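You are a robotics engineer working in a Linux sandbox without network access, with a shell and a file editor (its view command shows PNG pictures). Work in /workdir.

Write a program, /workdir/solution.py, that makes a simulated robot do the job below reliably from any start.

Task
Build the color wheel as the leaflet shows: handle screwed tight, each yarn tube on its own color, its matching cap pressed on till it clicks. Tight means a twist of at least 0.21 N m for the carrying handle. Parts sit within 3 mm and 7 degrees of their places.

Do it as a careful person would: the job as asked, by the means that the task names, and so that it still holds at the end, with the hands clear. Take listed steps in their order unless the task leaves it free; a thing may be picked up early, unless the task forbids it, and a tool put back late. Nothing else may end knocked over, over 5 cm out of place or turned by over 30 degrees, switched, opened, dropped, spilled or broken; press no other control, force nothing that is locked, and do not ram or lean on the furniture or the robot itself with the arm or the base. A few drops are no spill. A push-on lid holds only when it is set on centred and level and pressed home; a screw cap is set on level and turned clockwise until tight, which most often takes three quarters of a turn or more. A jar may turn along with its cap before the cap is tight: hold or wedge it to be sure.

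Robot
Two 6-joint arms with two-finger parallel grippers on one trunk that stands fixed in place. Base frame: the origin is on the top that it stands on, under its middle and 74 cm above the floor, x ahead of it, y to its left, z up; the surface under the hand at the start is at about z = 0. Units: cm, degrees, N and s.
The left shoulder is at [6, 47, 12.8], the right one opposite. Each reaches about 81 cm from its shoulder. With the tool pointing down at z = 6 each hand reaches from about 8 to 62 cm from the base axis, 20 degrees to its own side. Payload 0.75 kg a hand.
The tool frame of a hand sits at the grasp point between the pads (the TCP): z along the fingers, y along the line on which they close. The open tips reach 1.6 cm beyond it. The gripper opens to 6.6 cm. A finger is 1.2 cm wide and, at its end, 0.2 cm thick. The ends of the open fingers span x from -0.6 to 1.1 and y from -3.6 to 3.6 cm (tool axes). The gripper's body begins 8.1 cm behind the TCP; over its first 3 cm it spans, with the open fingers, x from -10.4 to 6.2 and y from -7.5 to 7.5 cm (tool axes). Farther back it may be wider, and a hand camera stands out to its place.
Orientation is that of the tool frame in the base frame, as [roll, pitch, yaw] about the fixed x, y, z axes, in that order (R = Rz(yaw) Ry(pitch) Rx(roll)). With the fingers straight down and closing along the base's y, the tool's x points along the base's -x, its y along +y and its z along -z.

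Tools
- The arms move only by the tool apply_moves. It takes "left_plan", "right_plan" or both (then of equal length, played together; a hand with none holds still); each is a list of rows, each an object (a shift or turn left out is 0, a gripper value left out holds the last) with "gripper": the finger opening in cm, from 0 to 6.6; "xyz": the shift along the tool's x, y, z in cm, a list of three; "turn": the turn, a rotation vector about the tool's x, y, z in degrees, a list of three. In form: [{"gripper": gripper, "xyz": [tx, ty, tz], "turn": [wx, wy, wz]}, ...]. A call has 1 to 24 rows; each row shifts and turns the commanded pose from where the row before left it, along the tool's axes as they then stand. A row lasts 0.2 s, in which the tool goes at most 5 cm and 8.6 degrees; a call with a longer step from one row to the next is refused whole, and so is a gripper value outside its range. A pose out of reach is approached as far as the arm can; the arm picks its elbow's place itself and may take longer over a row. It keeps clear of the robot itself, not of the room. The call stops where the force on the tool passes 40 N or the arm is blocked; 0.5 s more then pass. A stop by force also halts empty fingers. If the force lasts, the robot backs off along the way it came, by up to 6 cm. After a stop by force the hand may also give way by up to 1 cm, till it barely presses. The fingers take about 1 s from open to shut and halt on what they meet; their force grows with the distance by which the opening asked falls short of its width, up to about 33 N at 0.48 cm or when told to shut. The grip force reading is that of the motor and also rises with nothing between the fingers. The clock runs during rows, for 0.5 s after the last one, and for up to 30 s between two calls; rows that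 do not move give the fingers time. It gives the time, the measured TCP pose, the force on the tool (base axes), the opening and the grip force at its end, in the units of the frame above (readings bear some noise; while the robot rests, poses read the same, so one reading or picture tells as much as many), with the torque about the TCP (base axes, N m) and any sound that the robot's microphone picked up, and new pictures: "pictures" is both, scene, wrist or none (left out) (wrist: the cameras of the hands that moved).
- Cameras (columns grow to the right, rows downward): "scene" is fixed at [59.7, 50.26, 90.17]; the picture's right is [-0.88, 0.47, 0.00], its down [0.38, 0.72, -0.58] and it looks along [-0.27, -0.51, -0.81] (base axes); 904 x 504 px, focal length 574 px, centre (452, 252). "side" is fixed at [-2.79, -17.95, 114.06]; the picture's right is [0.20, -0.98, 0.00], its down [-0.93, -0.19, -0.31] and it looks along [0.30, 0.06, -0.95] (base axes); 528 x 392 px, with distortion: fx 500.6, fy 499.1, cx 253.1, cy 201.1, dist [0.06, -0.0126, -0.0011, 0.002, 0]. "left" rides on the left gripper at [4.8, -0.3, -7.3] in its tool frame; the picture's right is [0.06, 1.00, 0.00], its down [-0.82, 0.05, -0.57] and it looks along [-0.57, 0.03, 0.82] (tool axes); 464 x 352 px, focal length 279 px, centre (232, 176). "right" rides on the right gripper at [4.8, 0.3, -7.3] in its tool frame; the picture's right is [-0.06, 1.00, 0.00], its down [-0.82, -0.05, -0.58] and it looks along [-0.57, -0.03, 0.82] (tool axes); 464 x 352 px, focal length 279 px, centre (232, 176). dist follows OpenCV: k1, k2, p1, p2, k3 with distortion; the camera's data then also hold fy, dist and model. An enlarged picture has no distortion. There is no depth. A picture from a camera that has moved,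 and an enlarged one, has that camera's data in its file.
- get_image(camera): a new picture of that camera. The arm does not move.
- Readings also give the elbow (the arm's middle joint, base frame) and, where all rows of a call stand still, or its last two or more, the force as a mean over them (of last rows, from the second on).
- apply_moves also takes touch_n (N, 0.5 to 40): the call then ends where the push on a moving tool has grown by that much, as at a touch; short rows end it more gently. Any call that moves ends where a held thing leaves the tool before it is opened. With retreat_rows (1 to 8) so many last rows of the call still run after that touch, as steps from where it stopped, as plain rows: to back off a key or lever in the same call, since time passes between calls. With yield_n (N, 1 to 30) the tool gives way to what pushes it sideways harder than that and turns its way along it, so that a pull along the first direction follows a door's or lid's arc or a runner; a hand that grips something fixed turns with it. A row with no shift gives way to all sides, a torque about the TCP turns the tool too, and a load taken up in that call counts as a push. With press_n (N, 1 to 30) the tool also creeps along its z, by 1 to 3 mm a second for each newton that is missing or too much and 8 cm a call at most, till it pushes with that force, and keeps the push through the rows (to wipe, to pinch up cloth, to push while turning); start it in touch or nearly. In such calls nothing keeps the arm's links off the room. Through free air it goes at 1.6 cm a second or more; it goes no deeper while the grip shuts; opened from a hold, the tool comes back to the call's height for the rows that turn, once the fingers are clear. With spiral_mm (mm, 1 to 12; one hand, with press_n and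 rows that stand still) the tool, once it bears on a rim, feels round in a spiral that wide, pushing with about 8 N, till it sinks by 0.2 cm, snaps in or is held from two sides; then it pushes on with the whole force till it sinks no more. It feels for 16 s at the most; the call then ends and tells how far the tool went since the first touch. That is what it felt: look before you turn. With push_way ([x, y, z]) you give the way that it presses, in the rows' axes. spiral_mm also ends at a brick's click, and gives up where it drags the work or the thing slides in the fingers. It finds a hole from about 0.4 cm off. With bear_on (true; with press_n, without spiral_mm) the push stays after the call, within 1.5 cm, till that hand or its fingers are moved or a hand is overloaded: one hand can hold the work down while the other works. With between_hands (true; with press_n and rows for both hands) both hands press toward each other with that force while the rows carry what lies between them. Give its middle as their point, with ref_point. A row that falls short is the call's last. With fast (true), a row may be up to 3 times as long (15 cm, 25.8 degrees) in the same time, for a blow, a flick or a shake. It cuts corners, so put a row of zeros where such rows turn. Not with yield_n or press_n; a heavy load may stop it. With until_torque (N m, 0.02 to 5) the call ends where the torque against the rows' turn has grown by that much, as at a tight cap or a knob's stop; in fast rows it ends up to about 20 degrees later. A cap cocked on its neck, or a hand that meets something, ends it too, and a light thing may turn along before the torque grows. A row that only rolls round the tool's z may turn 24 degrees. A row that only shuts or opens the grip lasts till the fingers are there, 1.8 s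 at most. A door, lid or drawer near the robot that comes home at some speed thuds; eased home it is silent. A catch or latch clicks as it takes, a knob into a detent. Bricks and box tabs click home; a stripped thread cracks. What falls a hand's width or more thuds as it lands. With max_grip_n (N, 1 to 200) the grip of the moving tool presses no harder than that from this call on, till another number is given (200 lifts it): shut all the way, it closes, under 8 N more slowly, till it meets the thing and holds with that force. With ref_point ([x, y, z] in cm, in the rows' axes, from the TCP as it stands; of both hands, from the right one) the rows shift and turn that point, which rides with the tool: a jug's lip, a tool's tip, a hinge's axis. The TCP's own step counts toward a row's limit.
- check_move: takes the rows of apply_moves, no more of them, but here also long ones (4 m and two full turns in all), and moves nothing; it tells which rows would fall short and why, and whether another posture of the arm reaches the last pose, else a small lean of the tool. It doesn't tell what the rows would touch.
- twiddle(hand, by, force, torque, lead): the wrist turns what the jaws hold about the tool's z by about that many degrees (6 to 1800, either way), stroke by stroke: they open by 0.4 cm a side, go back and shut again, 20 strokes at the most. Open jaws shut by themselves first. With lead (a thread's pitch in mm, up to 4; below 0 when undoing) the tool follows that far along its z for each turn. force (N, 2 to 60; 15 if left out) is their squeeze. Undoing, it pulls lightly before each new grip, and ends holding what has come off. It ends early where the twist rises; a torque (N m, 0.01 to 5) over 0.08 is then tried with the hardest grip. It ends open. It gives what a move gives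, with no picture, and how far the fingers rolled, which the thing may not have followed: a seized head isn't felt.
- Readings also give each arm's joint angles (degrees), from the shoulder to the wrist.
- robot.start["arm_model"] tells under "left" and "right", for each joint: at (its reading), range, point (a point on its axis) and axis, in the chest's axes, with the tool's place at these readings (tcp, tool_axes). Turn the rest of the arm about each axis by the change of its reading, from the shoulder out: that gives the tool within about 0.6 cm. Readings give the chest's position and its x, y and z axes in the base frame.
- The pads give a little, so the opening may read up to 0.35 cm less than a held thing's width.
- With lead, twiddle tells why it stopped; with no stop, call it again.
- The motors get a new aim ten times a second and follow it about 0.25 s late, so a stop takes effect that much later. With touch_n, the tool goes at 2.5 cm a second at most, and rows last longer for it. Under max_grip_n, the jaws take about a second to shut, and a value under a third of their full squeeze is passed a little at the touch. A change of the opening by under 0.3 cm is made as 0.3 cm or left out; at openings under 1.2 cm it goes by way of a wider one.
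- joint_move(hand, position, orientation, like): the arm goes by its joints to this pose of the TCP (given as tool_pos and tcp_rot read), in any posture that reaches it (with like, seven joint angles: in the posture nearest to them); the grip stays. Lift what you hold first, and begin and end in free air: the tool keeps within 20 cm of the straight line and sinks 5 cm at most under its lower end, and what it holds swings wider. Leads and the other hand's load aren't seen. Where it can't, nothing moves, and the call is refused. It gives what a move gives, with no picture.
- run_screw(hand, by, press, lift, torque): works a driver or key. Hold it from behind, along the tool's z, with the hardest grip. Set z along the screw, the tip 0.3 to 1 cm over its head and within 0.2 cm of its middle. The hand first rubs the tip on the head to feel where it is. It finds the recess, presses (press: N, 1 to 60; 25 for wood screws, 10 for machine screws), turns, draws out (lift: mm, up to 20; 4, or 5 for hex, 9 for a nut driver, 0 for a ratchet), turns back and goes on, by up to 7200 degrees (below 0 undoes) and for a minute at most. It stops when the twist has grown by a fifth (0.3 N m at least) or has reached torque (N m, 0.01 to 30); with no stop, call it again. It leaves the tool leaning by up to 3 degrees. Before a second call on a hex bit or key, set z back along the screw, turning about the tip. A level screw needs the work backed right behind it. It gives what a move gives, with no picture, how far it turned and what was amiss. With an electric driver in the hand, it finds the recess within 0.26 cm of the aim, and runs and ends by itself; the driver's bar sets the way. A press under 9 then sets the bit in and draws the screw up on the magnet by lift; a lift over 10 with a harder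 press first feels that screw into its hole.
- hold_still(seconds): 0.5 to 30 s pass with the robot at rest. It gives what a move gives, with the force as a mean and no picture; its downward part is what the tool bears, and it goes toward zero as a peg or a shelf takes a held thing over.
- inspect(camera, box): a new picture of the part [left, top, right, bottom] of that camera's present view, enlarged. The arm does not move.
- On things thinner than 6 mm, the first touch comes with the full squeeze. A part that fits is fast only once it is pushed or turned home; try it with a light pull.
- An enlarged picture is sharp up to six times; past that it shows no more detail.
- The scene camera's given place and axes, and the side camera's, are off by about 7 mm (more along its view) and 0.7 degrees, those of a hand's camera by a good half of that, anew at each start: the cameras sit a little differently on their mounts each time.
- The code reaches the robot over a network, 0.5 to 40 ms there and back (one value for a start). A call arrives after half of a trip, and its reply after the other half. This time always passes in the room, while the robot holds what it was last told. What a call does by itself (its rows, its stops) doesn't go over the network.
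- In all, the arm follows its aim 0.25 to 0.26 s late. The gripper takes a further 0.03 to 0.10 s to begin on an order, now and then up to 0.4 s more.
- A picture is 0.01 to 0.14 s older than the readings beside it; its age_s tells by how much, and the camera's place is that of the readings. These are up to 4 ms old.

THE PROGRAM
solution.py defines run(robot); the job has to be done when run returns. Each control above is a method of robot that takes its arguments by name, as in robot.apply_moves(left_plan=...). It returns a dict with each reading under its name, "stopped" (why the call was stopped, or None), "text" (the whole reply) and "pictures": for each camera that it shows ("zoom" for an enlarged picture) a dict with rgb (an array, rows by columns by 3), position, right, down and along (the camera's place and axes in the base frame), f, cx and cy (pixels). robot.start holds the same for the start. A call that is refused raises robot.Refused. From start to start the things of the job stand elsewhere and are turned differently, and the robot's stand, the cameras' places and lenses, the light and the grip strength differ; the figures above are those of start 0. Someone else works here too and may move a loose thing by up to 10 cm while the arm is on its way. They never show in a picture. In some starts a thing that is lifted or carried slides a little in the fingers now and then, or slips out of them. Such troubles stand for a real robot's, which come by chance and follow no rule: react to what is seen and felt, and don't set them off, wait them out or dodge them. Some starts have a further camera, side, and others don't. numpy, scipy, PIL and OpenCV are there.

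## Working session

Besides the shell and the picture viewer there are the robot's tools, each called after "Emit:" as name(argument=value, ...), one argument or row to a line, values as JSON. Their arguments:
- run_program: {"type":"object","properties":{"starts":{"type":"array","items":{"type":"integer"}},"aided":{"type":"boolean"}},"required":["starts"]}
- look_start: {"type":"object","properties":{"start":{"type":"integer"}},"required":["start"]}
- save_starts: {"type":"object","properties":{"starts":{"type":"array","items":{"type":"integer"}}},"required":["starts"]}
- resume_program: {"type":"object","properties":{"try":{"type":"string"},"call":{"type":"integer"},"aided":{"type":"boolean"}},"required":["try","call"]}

Start 0 reads:
time_s: 0.0
left_tool_pos: [32.64, 13.44, 23.37]
left_tcp_rot: [178.9, -0.8, 179.7]
left_contact_force: [-0.2, 0.2, 0.8]
left_wrist_torque: [0.0, 0.01, -0.01]
left_gripper_width: 6.6
left_grip_force: 0.1
left_joint angles: [51.6, 14.9, 0.0, 69.1, 0.0, 97.3, 51.2]
left_elbow: [14.39, 36.4, 40.3]
right_tool_pos: [32.72, -13.13, 27.07]
right_tcp_rot: [-179.0, -0.8, -179.6]
right_contact_force: [-1.4, -0.7, -0.5]
right_wrist_torque: [0.01, -0.03, 0.0]
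right_gripper_width: 6.6
right_grip_force: 0.0
right_joint angles: [51.7, 17.0, 0.0, 58.9, 0.0, 105.4, 51.3]
right_elbow: [14.99, -35.61, 39.69]
chest position: [0.0, 0.0, 12.78]
chest axes: [[1.0, 0.0004, 0.0], [-0.0004, 1.0, 0.0], [0.0, 0.0, 1.0]]
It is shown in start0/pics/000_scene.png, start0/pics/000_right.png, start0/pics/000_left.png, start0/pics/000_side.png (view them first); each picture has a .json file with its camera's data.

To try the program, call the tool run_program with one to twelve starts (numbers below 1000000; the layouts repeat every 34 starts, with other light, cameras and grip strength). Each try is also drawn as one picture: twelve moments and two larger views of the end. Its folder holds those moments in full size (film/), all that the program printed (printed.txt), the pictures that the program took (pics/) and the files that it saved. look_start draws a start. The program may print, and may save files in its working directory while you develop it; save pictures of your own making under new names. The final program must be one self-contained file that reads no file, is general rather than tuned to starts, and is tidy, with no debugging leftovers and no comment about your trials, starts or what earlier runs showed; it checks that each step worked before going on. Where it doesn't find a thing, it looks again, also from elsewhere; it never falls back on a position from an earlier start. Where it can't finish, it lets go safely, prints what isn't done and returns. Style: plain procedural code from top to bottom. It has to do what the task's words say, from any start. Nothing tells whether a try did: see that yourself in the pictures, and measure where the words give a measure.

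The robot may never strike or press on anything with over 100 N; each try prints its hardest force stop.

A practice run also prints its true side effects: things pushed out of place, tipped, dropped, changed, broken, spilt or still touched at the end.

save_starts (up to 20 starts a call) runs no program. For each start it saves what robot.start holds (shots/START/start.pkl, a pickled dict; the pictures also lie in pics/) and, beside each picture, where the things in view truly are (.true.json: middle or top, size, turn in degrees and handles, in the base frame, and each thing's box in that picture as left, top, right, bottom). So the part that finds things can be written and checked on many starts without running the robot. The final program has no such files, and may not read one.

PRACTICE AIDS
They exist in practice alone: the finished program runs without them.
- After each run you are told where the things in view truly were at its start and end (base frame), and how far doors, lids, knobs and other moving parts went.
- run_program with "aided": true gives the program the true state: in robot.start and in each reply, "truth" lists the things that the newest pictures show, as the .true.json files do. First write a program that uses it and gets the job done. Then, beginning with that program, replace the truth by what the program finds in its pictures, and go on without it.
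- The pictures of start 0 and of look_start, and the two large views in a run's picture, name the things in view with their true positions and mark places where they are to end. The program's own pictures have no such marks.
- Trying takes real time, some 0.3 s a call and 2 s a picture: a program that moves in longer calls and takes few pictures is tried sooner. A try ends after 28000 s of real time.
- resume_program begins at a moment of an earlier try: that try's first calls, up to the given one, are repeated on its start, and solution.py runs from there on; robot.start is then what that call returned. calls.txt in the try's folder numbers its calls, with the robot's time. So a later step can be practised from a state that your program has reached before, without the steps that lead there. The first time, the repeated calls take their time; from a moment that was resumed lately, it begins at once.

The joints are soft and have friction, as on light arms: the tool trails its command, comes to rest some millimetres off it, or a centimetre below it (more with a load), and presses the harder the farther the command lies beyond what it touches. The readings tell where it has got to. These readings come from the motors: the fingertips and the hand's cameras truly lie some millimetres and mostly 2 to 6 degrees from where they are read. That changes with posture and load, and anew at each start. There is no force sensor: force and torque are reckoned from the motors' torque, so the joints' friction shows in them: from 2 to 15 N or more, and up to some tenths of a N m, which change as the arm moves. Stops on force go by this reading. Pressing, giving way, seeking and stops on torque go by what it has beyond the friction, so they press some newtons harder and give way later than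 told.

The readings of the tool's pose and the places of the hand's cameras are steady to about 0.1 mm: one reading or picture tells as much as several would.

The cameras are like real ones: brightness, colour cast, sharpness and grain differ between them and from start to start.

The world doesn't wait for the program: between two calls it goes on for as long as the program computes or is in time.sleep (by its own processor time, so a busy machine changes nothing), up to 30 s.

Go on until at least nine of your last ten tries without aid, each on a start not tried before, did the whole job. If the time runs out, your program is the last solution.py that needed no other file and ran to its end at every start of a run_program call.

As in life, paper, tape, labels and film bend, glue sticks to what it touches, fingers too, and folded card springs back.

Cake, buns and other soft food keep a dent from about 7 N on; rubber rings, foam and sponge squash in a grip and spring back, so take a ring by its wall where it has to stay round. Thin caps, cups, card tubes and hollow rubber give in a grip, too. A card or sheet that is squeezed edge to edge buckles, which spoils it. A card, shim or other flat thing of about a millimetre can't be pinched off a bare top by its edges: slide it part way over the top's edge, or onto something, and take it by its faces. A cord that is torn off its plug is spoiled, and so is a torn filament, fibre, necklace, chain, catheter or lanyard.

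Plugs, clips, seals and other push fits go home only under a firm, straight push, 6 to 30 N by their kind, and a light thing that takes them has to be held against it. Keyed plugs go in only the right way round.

```bash
cd /workdir; ls -laR . | head -50; for f in start0/pics/*.json; do echo $f; cat $f; echo; done; nproc; python3 -V; pip list 2>/dev/null
```

```text
.:
total 16
drwxr-xr-x  4 agent agent 4096 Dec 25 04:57 .
drwxr-xr-x 22 root  root  4096 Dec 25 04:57 ..
drwxr-xr-x  2 agent agent 4096 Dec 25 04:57 pics
drwxr-xr-x  3 agent agent 4096 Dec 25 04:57 start0

./pics:
total 8
drwxr-xr-x 2 agent agent 4096 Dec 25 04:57 .
drwxr-xr-x 4 agent agent 4096 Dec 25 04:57 ..

./start0:
total 12
drwxr-xr-x 3 agent agent 4096 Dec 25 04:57 .
drwxr-xr-x 4 agent agent 4096 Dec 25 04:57 ..
drwxr-xr-x 2 agent agent 4096 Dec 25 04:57 pics

./start0/pics:
total 1460
drwxr-xr-x 2 agent agent   4096 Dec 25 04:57 .
drwxr-xr-x 3 agent agent   4096 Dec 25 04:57 ..
-rw-r--r-- 1 agent agent    193 Jan  1  1970 000_left.json
-rw-r--r-- 1 agent agent 245120 Jan  1  1970 000_left.png
-rw-r--r-- 1 agent agent    194 Jan  1  1970 000_right.json
-rw-r--r-- 1 agent agent 236703 Jan  1  1970 000_right.png
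-rw-r--r-- 1 agent agent    192 Jan  1  1970 000_scene.json
-rw-r--r-- 1 agent agent 661869 Jan  1  1970 000_scene.png
-rw-r--r-- 1 agent agent    273 Jan  1  1970 000_side.json
-rw-r--r-- 1 agent agent 322191 Jan  1  1970 000_side.png
start0/pics/000_left.json
{"position": [28.03, 12.98, 30.68], "right": [-0.053, 0.9984, 0.0196], "down": [0.8253, 0.0328, 0.5637], "along": [0.5622, 0.046, -0.8258], "f": 279.4, "cx": 232.0, "cy": 176.0, "age_s": 0.124}
start0/pics/000_right.json
{"position": [28.05, -12.73, 34.36], "right": [0.0546, 0.9983, -0.018], "down": [0.825, -0.035, 0.564], "along": [0.5625, -0.0456, -0.8256], "f": 279.4, "cx": 232.0, "cy": 176.0, "age_s": 0.105}
start0/pics/000_scene.json
{"position": [59.7, 50.26, 90.17], "right": [-0.8819, 0.4715, 0.0], "down": [0.3841, 0.7184, -0.58], "along": [-0.2735, -0.5115, -0.8146], "f": 574.4, "cx": 452.0, "cy": 252.0, "age_s": 0.111}
start0/pics/000_side.json
{"position": [-2.79, -17.95, 114.06], "right": [0.2045, -0.9789, 0.0], "down": [-0.9317, -0.1946, -0.3069], "along": [0.3004, 0.0627, -0.9518], "f": 500.6, "cx": 253.1, "cy": 201.1, "fy": 499.1, "dist": [0.06, -0.0126, -0.0011, 0.002, 0], "model": "radial", "age_s": 0.126}
2
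Python 3.13.15
```

View /workdir/start0/pics/000_scene.png

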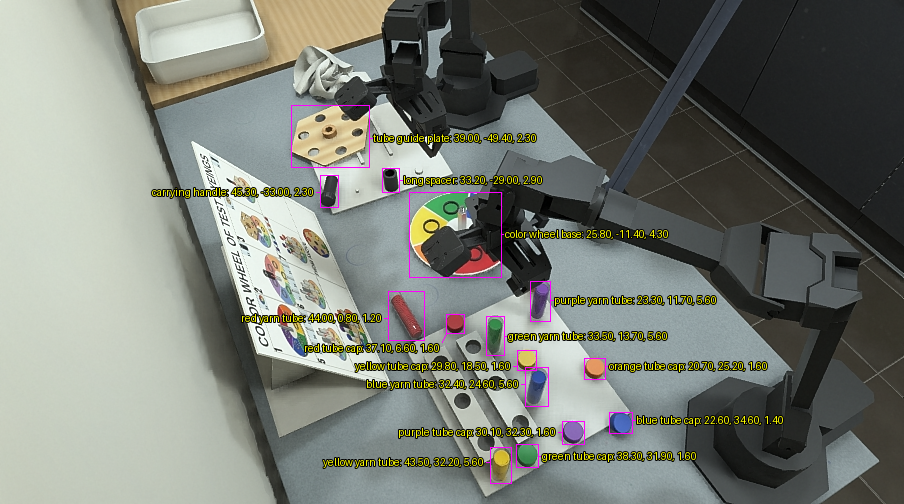

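View /workdir/start0/pics/000_right.png

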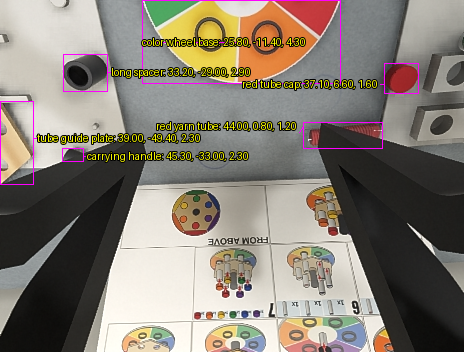

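View /workdir/start0/pics/000_left.png

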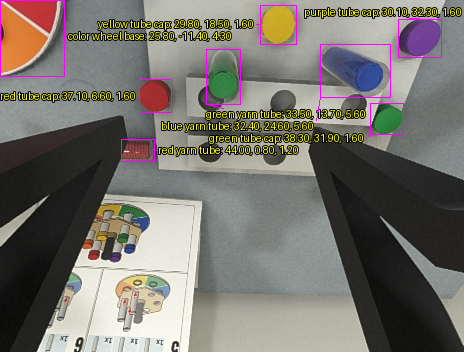

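View /workdir/start0/pics/000_side.png

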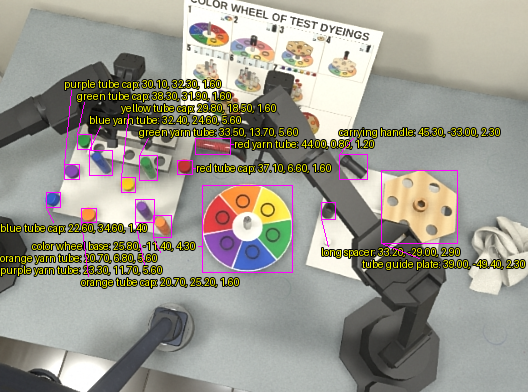

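Emit:
save_starts(
  starts=[0,1,2,3,4,5,6,7,8,9,10,11,12,13,14,15,16,17,18,19],
)

```text
shots/0: start.pkl, pics/000_scene.true.json, pics/000_right.true.json, pics/000_left.true.json, pics/000_side.true.json
shots/1: start.pkl, pics/000_scene.true.json, pics/000_right.true.json, pics/000_left.true.json, pics/000_side.true.json
shots/2: start.pkl, pics/000_scene.true.json, pics/000_right.true.json, pics/000_left.true.json, pics/000_side.true.json
shots/3: start.pkl, pics/000_scene.true.json, pics/000_right.true.json, pics/000_left.true.json, pics/000_side.true.json
shots/4: start.pkl, pics/000_scene.true.json, pics/000_right.true.json, pics/000_left.true.json, pics/000_side.true.json
shots/5: start.pkl, pics/000_scene.true.json, pics/000_right.true.json, pics/000_left.true.json, pics/000_side.true.json
shots/6: start.pkl, pics/000_scene.true.json, pics/000_right.true.json, pics/000_left.true.json, pics/000_side.true.json
shots/7: start.pkl, pics/000_scene.true.json, pics/000_right.true.json, pics/000_left.true.json, pics/000_side.true.json
shots/8: start.pkl, pics/000_scene.true.json, pics/000_right.true.json, pics/000_left.true.json, pics/000_side.true.json
shots/9: start.pkl, pics/000_scene.true.json, pics/000_right.true.json, pics/000_left.true.json, pics/000_side.true.json
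shots/10: start.pkl, pics/000_scene.true.json, pics/000_right.true.json, pics/000_left.true.json, pics/000_side.true.json
shots/11: start.pkl, pics/000_scene.true.json, pics/000_right.true.json, pics/000_left.true.json, pics/000_side.true.json
shots/12: start.pkl, pics/000_scene.true.json, pics/000_right.true.json, pics/000_left.true.json, pics/000_side.true.json
shots/13: start.pkl, pics/000_scene.true.json, pics/000_right.true.json, pics/000_left.true.json, pics/000_side.true.json
shots/14: start.pkl, pics/000_scene.true.json, pics/000_right.true.json, pics/000_left.true.json, pics/000_side.true.json
shots/15: start.pkl, pics/000_scene.true.json, pics/000_right.true.json, pics/000_left.true.json, pics/000_side.true.json
shots/16: start.pkl, pics/000_scene.true.json, pics/000_right.true.json, pics/000_left.true.json, pics/000_side.true.json
shots/17: start.pkl, pics/000_scene.true.json, pics/000_right.true.json, pics/000_left.true.json, pics/000_side.true.json
shots/18: start.pkl, pics/000_scene.true.json, pics/000_right.true.json, pics/000_left.true.json, pics/000_side.true.json
shots/19: start.pkl, pics/000_scene.true.json, pics/000_right.true.json, pics/000_left.true.json, pics/000_side.true.json
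```

```bash
cd /workdir; python3 -c "
import numpy, scipy, cv2, PIL
print(numpy.__version__, scipy.__version__, cv2.__version__, PIL.__version__)"; free -g; python3 -c "import matplotlib; print(matplotlib.__version__)"; python3 -c "import sklearn"; python3 -c "import torch"; python3 -c "import mujoco"; which gcc g++
```

```text
2.3.5 1.16.1 4.12.0 12.3.0
               total        used        free      shared  buff/cache   available
Mem:               3           0           3           0           0           3
Swap:              0           0           0Traceback (most recent call last):
  File "<string>", line 1, in <module>
    import matplotlib; print(matplotlib.__version__)
    ^^^^^^^^^^^^^^^^^
ModuleNotFoundError: No module named 'matplotlib'
Traceback (most recent call last):
  File "<string>", line 1, in <module>
    import sklearn
ModuleNotFoundError: No module named 'sklearn'
Traceback (most recent call last):
  File "<string>", line 1, in <module>
    import torch
ModuleNotFoundError: No module named 'torch'
which: no gcc in (/usr/local/sbin:/usr/local/bin:/usr/sbin:/usr/bin:/sbin:/bin)
which: no g++ in (/usr/local/sbin:/usr/local/bin:/usr/sbin:/usr/bin:/sbin:/bin)
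```

Emit:
save_starts(
  starts=[20,21,22,23,24,25,26,27,28,29,30,31,32,33],
)

```text
shots/20: start.pkl, pics/000_scene.true.json, pics/000_right.true.json, pics/000_left.true.json, pics/000_side.true.json
shots/21: start.pkl, pics/000_scene.true.json, pics/000_right.true.json, pics/000_left.true.json, pics/000_side.true.json
shots/22: start.pkl, pics/000_scene.true.json, pics/000_right.true.json, pics/000_left.true.json, pics/000_side.true.json
shots/23: start.pkl, pics/000_scene.true.json, pics/000_right.true.json, pics/000_left.true.json, pics/000_side.true.json
shots/24: start.pkl, pics/000_scene.true.json, pics/000_right.true.json, pics/000_left.true.json, pics/000_side.true.json
shots/25: start.pkl, pics/000_scene.true.json, pics/000_right.true.json, pics/000_left.true.json, pics/000_side.true.json
shots/26: start.pkl, pics/000_scene.true.json, pics/000_right.true.json, pics/000_left.true.json, pics/000_side.true.json
shots/27: start.pkl, pics/000_scene.true.json, pics/000_right.true.json, pics/000_left.true.json, pics/000_side.true.json
shots/28: start.pkl, pics/000_scene.true.json, pics/000_right.true.json, pics/000_left.true.json, pics/000_side.true.json
shots/29: start.pkl, pics/000_scene.true.json, pics/000_right.true.json, pics/000_left.true.json, pics/000_side.true.json
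shots/30: start.pkl, pics/000_scene.true.json, pics/000_right.true.json, pics/000_left.true.json, pics/000_side.true.json
shots/31: start.pkl, pics/000_scene.true.json, pics/000_right.true.json, pics/000_left.true.json, pics/000_side.true.json
shots/32: start.pkl, pics/000_scene.true.json, pics/000_right.true.json, pics/000_left.true.json, pics/000_side.true.json
shots/33: start.pkl, pics/000_scene.true.json, pics/000_right.true.json, pics/000_left.true.json, pics/000_side.true.json
```

```bash
cd /workdir; ls shots/0 shots/0/pics; cat shots/0/pics/000_scene.true.json; echo; python3 -c "
import pickle
s=pickle.load(open('shots/0/start.pkl','rb'))
for k,v in s.items():
    if k=='pictures':
        for c,p in v.items(): print(c,{a:(b if a!='rgb' else b.shape) for a,b in p.items()})
    else: print(k,':',v)
"
```

```text
shots/0:
pics
start.pkl

shots/0/pics:
000_left.json
000_left.png
000_left.true.json
000_right.json
000_right.png
000_right.true.json
000_scene.json
000_scene.png
000_scene.true.json
000_side.json
000_side.png
000_side.true.json
{"time_s": 0.0, "things": [{"name": "color wheel base", "centre": [25.8, -11.4, 4.3], "size": [21.0, 21.0, 8.5], "yaw": -7.0, "tilt": 0, "foot_top_z": [0.0, 8.5], "box": [409, 192, 501, 277]}, {"name": "long spacer", "centre": [33.2, -29.0, 2.9], "size": [3.0, 3.0, 4.2], "yaw": 154.0, "tilt": 0, "foot_top_z": [0.8, 5.0], "box": [382, 168, 399, 192]}, {"name": "tube guide plate", "centre": [39.0, -49.4, 2.3], "size": [18.8, 16.3, 2.0], "yaw": -179.0, "tilt": 5, "foot_top_z": [0.5, 4.1], "box": [291, 105, 369, 167]}, {"name": "red yarn tube", "centre": [44.0, 0.8, 1.2], "size": [2.5, 2.5, 9.5], "yaw": 2.0, "tilt": 90, "foot_top_z": [-0.5, 3.0], "box": [388, 291, 424, 340]}, {"name": "orange yarn tube", "centre": [20.7, 6.8, 5.6], "size":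 [2.5, 2.5, 9.5], "yaw": -61.0, "tilt": 0, "foot_top_z": [0.8, 10.3]}, {"name": "yellow yarn tube", "centre": [43.5, 32.2, 5.6], "size": [2.5, 2.5, 9.5], "yaw": 93.0, "tilt": 0, "foot_top_z": [0.8, 10.3], "box": [490, 447, 511, 483]}, {"name": "green yarn tube", "centre": [33.5, 13.7, 5.6], "size": [2.5, 2.5, 9.5], "yaw": 165.0, "tilt": 0, "foot_top_z": [0.8, 10.3], "box": [486, 316, 504, 355]}, {"name": "blue yarn tube", "centre": [32.4, 24.6, 5.6], "size": [2.5, 2.5, 9.5], "yaw": -107.0, "tilt": 0, "foot_top_z": [0.8, 10.3], "box": [525, 367, 548, 406]}, {"name": "purple yarn tube", "centre": [23.3, 11.7, 5.6], "size": [2.5, 2.5, 9.5], "yaw": -35.0, "tilt": 0, "foot_top_z": [0.8, 10.3], "box": [530, 281, 550, 321]}, {"name": "carrying handle", "centre": [45.3, -33.0, 2.3], "size": [3.2, 3.2, 6.6], "yaw": -119.0, "tilt": 87, "foot_top_z": [0.5, 4.1], "box": [320, 175, 338, 207]}, {"name": "red tube cap", "centre": [37.1, 6.6, 1.6], "size": [3.1, 3.1, 1.6], "yaw": 179.0, "tilt": 0, "foot_top_z": [0.8, 2.4], "box": [446, 314, 464, 333]}, {"name": "orange tube cap", "centre": [20.7, 25.2, 1.6], "size": [3.1, 3.1, 1.6], "yaw": 175.0, "tilt": 0, "foot_top_z": [0.8, 2.4], "box": [584, 358, 605, 379]}, {"name": "yellow tube cap", "centre": [29.8, 18.5, 1.6], "size": [3.1, 3.1, 1.6], "yaw": 8.0, "tilt": 0, "foot_top_z": [0.8, 2.4], "box": [517, 350, 536, 370]}, {"name": "green tube cap", "centre": [38.3, 31.9, 1.6], "size": [3.1, 3.1, 1.6], "yaw": -9.0, "tilt": 0, "foot_top_z": [0.8, 2.4], "box": [516, 444, 538, 467]}, {"name": "blue tube cap", "centre": [22.6, 34.6, 1.4], "size": [3.1, 3.1, 1.6], "yaw": 148.0, "tilt": 26, "foot_top_z": [-0.3, 3.0], "box": [609, 412, 632, 433]}, {"name": "purple tube cap", "centre": [30.1, 32.3, 1.6], "size": [3.1, 3.1, 1.6], "yaw": -160.0, "tilt":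 0, "foot_top_z": [0.8, 2.4], "box": [562, 421, 584, 444]}]}
stopped : None
text : time_s: 0.0
left_tool_pos: [32.64, 13.44, 23.37]
left_tcp_rot: [178.9, -0.8, 179.7]
left_contact_force: [-0.2, 0.2, 0.8]
left_wrist_torque: [0.0, 0.01, -0.01]
left_gripper_width: 6.6
left_grip_force: 0.1
left_joint angles: [51.6, 14.9, 0.0, 69.1, 0.0, 97.3, 51.2]
left_elbow: [14.39, 36.4, 40.3]
right_tool_pos: [32.72, -13.13, 27.07]
right_tcp_rot: [-179.0, -0.8, -179.6]
right_contact_force: [-1.4, -0.7, -0.5]
right_wrist_torque: [0.01, -0.03, 0.0]
right_gripper_width: 6.6
right_grip_force: 0.0
right_joint angles: [51.7, 17.0, 0.0, 58.9, 0.0, 105.4, 51.3]
right_elbow: [14.99, -35.61, 39.69]
chest position: [0.0, 0.0, 12.78]
chest axes: [[1.0, 0.0004, 0.0], [-0.0004, 1.0, 0.0], [0.0, 0.0, 1.0]]
time_s : 0.0
left_tool_pos : [32.64, 13.44, 23.37]
left_tcp_rot : [178.9, -0.8, 179.7]
left_contact_force : [-0.2, 0.2, 0.8]
left_wrist_torque : [0.0, 0.01, -0.01]
left_gripper_width : 6.6
left_grip_force : 0.1
left_joint angles : [51.6, 14.9, 0.0, 69.1, 0.0, 97.3, 51.2]
left_elbow : [14.39, 36.4, 40.3]
right_tool_pos : [32.72, -13.13, 27.07]
right_tcp_rot : [-179.0, -0.8, -179.6]
right_contact_force : [-1.4, -0.7, -0.5]
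right_wrist_torque : [0.01, -0.03, 0.0]
right_gripper_width : 6.6
right_grip_force : 0.0
right_joint angles : [51.7, 17.0, 0.0, 58.9, 0.0, 105.4, 51.3]
right_elbow : [14.99, -35.61, 39.69]
chest position : [0.0, 0.0, 12.78]
chest axes : [[1.0, 0.0004, 0.0], [-0.0004, 1.0, 0.0], [0.0, 0.0, 1.0]]
scene {'position': array([59.7 , 50.26, 90.17]), 'right': array([-0.8819,  0.4715,  0.    ]), 'down': array([ 0.3841,  0.7184, -0.58  ]), 'along': array([-0.2735, -0.5115, -0.8146]), 'f': 574.4, 'cx': 452.0, 'cy': 252.0, 'age_s': 0.111, 'rgb': (504, 904, 3)}
right {'position': array([ 28.05, -12.73,  34.36]), 'right': array([ 0.0546,  0.9983, -0.018 ]), 'down': array([ 0.825, -0.035,  0.564]), 'along': array([ 0.5625, -0.0456, -0.8256]), 'f': 279.4, 'cx': 232.0, 'cy': 176.0, 'age_s': 0.105, 'rgb': (352, 464, 3)}
left {'position': array([28.03, 12.98, 30.68]), 'right': array([-0.053 ,  0.9984,  0.0196]), 'down': array([0.8253, 0.0328, 0.5637]), 'along': array([ 0.5622,  0.046 , -0.8258]), 'f': 279.4, 'cx': 232.0, 'cy': 176.0, 'age_s': 0.124, 'rgb': (352, 464, 3)}
side {'position': array([ -2.79, -17.95, 114.06]), 'right': array([ 0.2045, -0.9789,  0.    ]), 'down': array([-0.9317, -0.1946, -0.3069]), 'along': array([ 0.3004,  0.0627, -0.9518]), 'f': 500.6, 'cx': 253.1, 'cy': 201.1, 'fy': 499.1, 'dist': array([ 0.06  , -0.0126, -0.0011,  0.002 ,  0.    ]), 'model': 'radial', 'age_s': 0.126, 'rgb': (392, 528, 3)}
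arm_model : {'left': {'at': [51.57, 14.94, 0.0, 69.13, 0.01, 97.29, 51.2], 'range': [[-175.0, 175.0], [-104.0, 70.0], [0.0, 0.0], [2.0, 178.0], [-175.0, 175.0], [-105.0, 126.0], [-175.0, 175.0]], 'point': [[6.0, 47.0, -4.8], [6.0, 47.0, 0.0], [6.0, 47.0, 0.0], [14.38, 36.43, 27.45], [26.75, 20.85, 29.52], [32.93, 13.06, 30.55], [32.78, 13.25, 20.08]], 'axis': [[0.0, 0.0, -1.0], [0.7833, 0.6216, 0.0], [0.0, 0.0, 0.0], [0.7833, 0.6216, 0.0], [-0.6183, 0.7791, -0.1032], [0.7833, 0.6216, -0.0001], [0.0149, -0.0186, 0.9997]], 'slides': [False, False, False, False, False, False, False], 'tcp': [32.64, 13.43, 10.58], 'tool_axes': [[-0.9999, 0.0055, 0.0142], [0.0058, 0.9998, 0.0186], [-0.0141, 0.0186, -0.9997]]}, 'right': {'at': [51.72, 17.04, 0.0, 58.86, 0.04, 105.4, 51.34], 'range': [[-175.0, 175.0], [-104.0, 70.0], [0.0, 0.0], [2.0, 178.0], [-175.0, 175.0], [-105.0, 126.0], [-175.0, 175.0]], 'point': [[6.0, -47.0, -4.8], [6.0, -47.0, 0.0], [6.0, -47.0, 0.0], [14.97, -35.63, 26.94], [26.99, -20.4, 31.82], [33.0, -12.79, 34.25], [32.84, -12.97, 23.78]], 'axis': [[0.0, 0.0, 1.0], [-0.785, 0.6195, 0.0], [0.0, 0.0, 0.0], [-0.785, 0.6195, 0.0], [0.6008, 0.7613, 0.2437], [-0.7851, 0.6194, 0.0007], [-0.0146, -0.0174, -0.9997]], 'slides': [False, False, False, False, False, False, False], 'tcp': [32.71, -13.14, 14.28], 'tool_axes': [[-0.9999, -0.0059, 0.0139], [-0.0061, 0.9998, -0.0173], [-0.0138, -0.0174, -0.9998]]}}
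```

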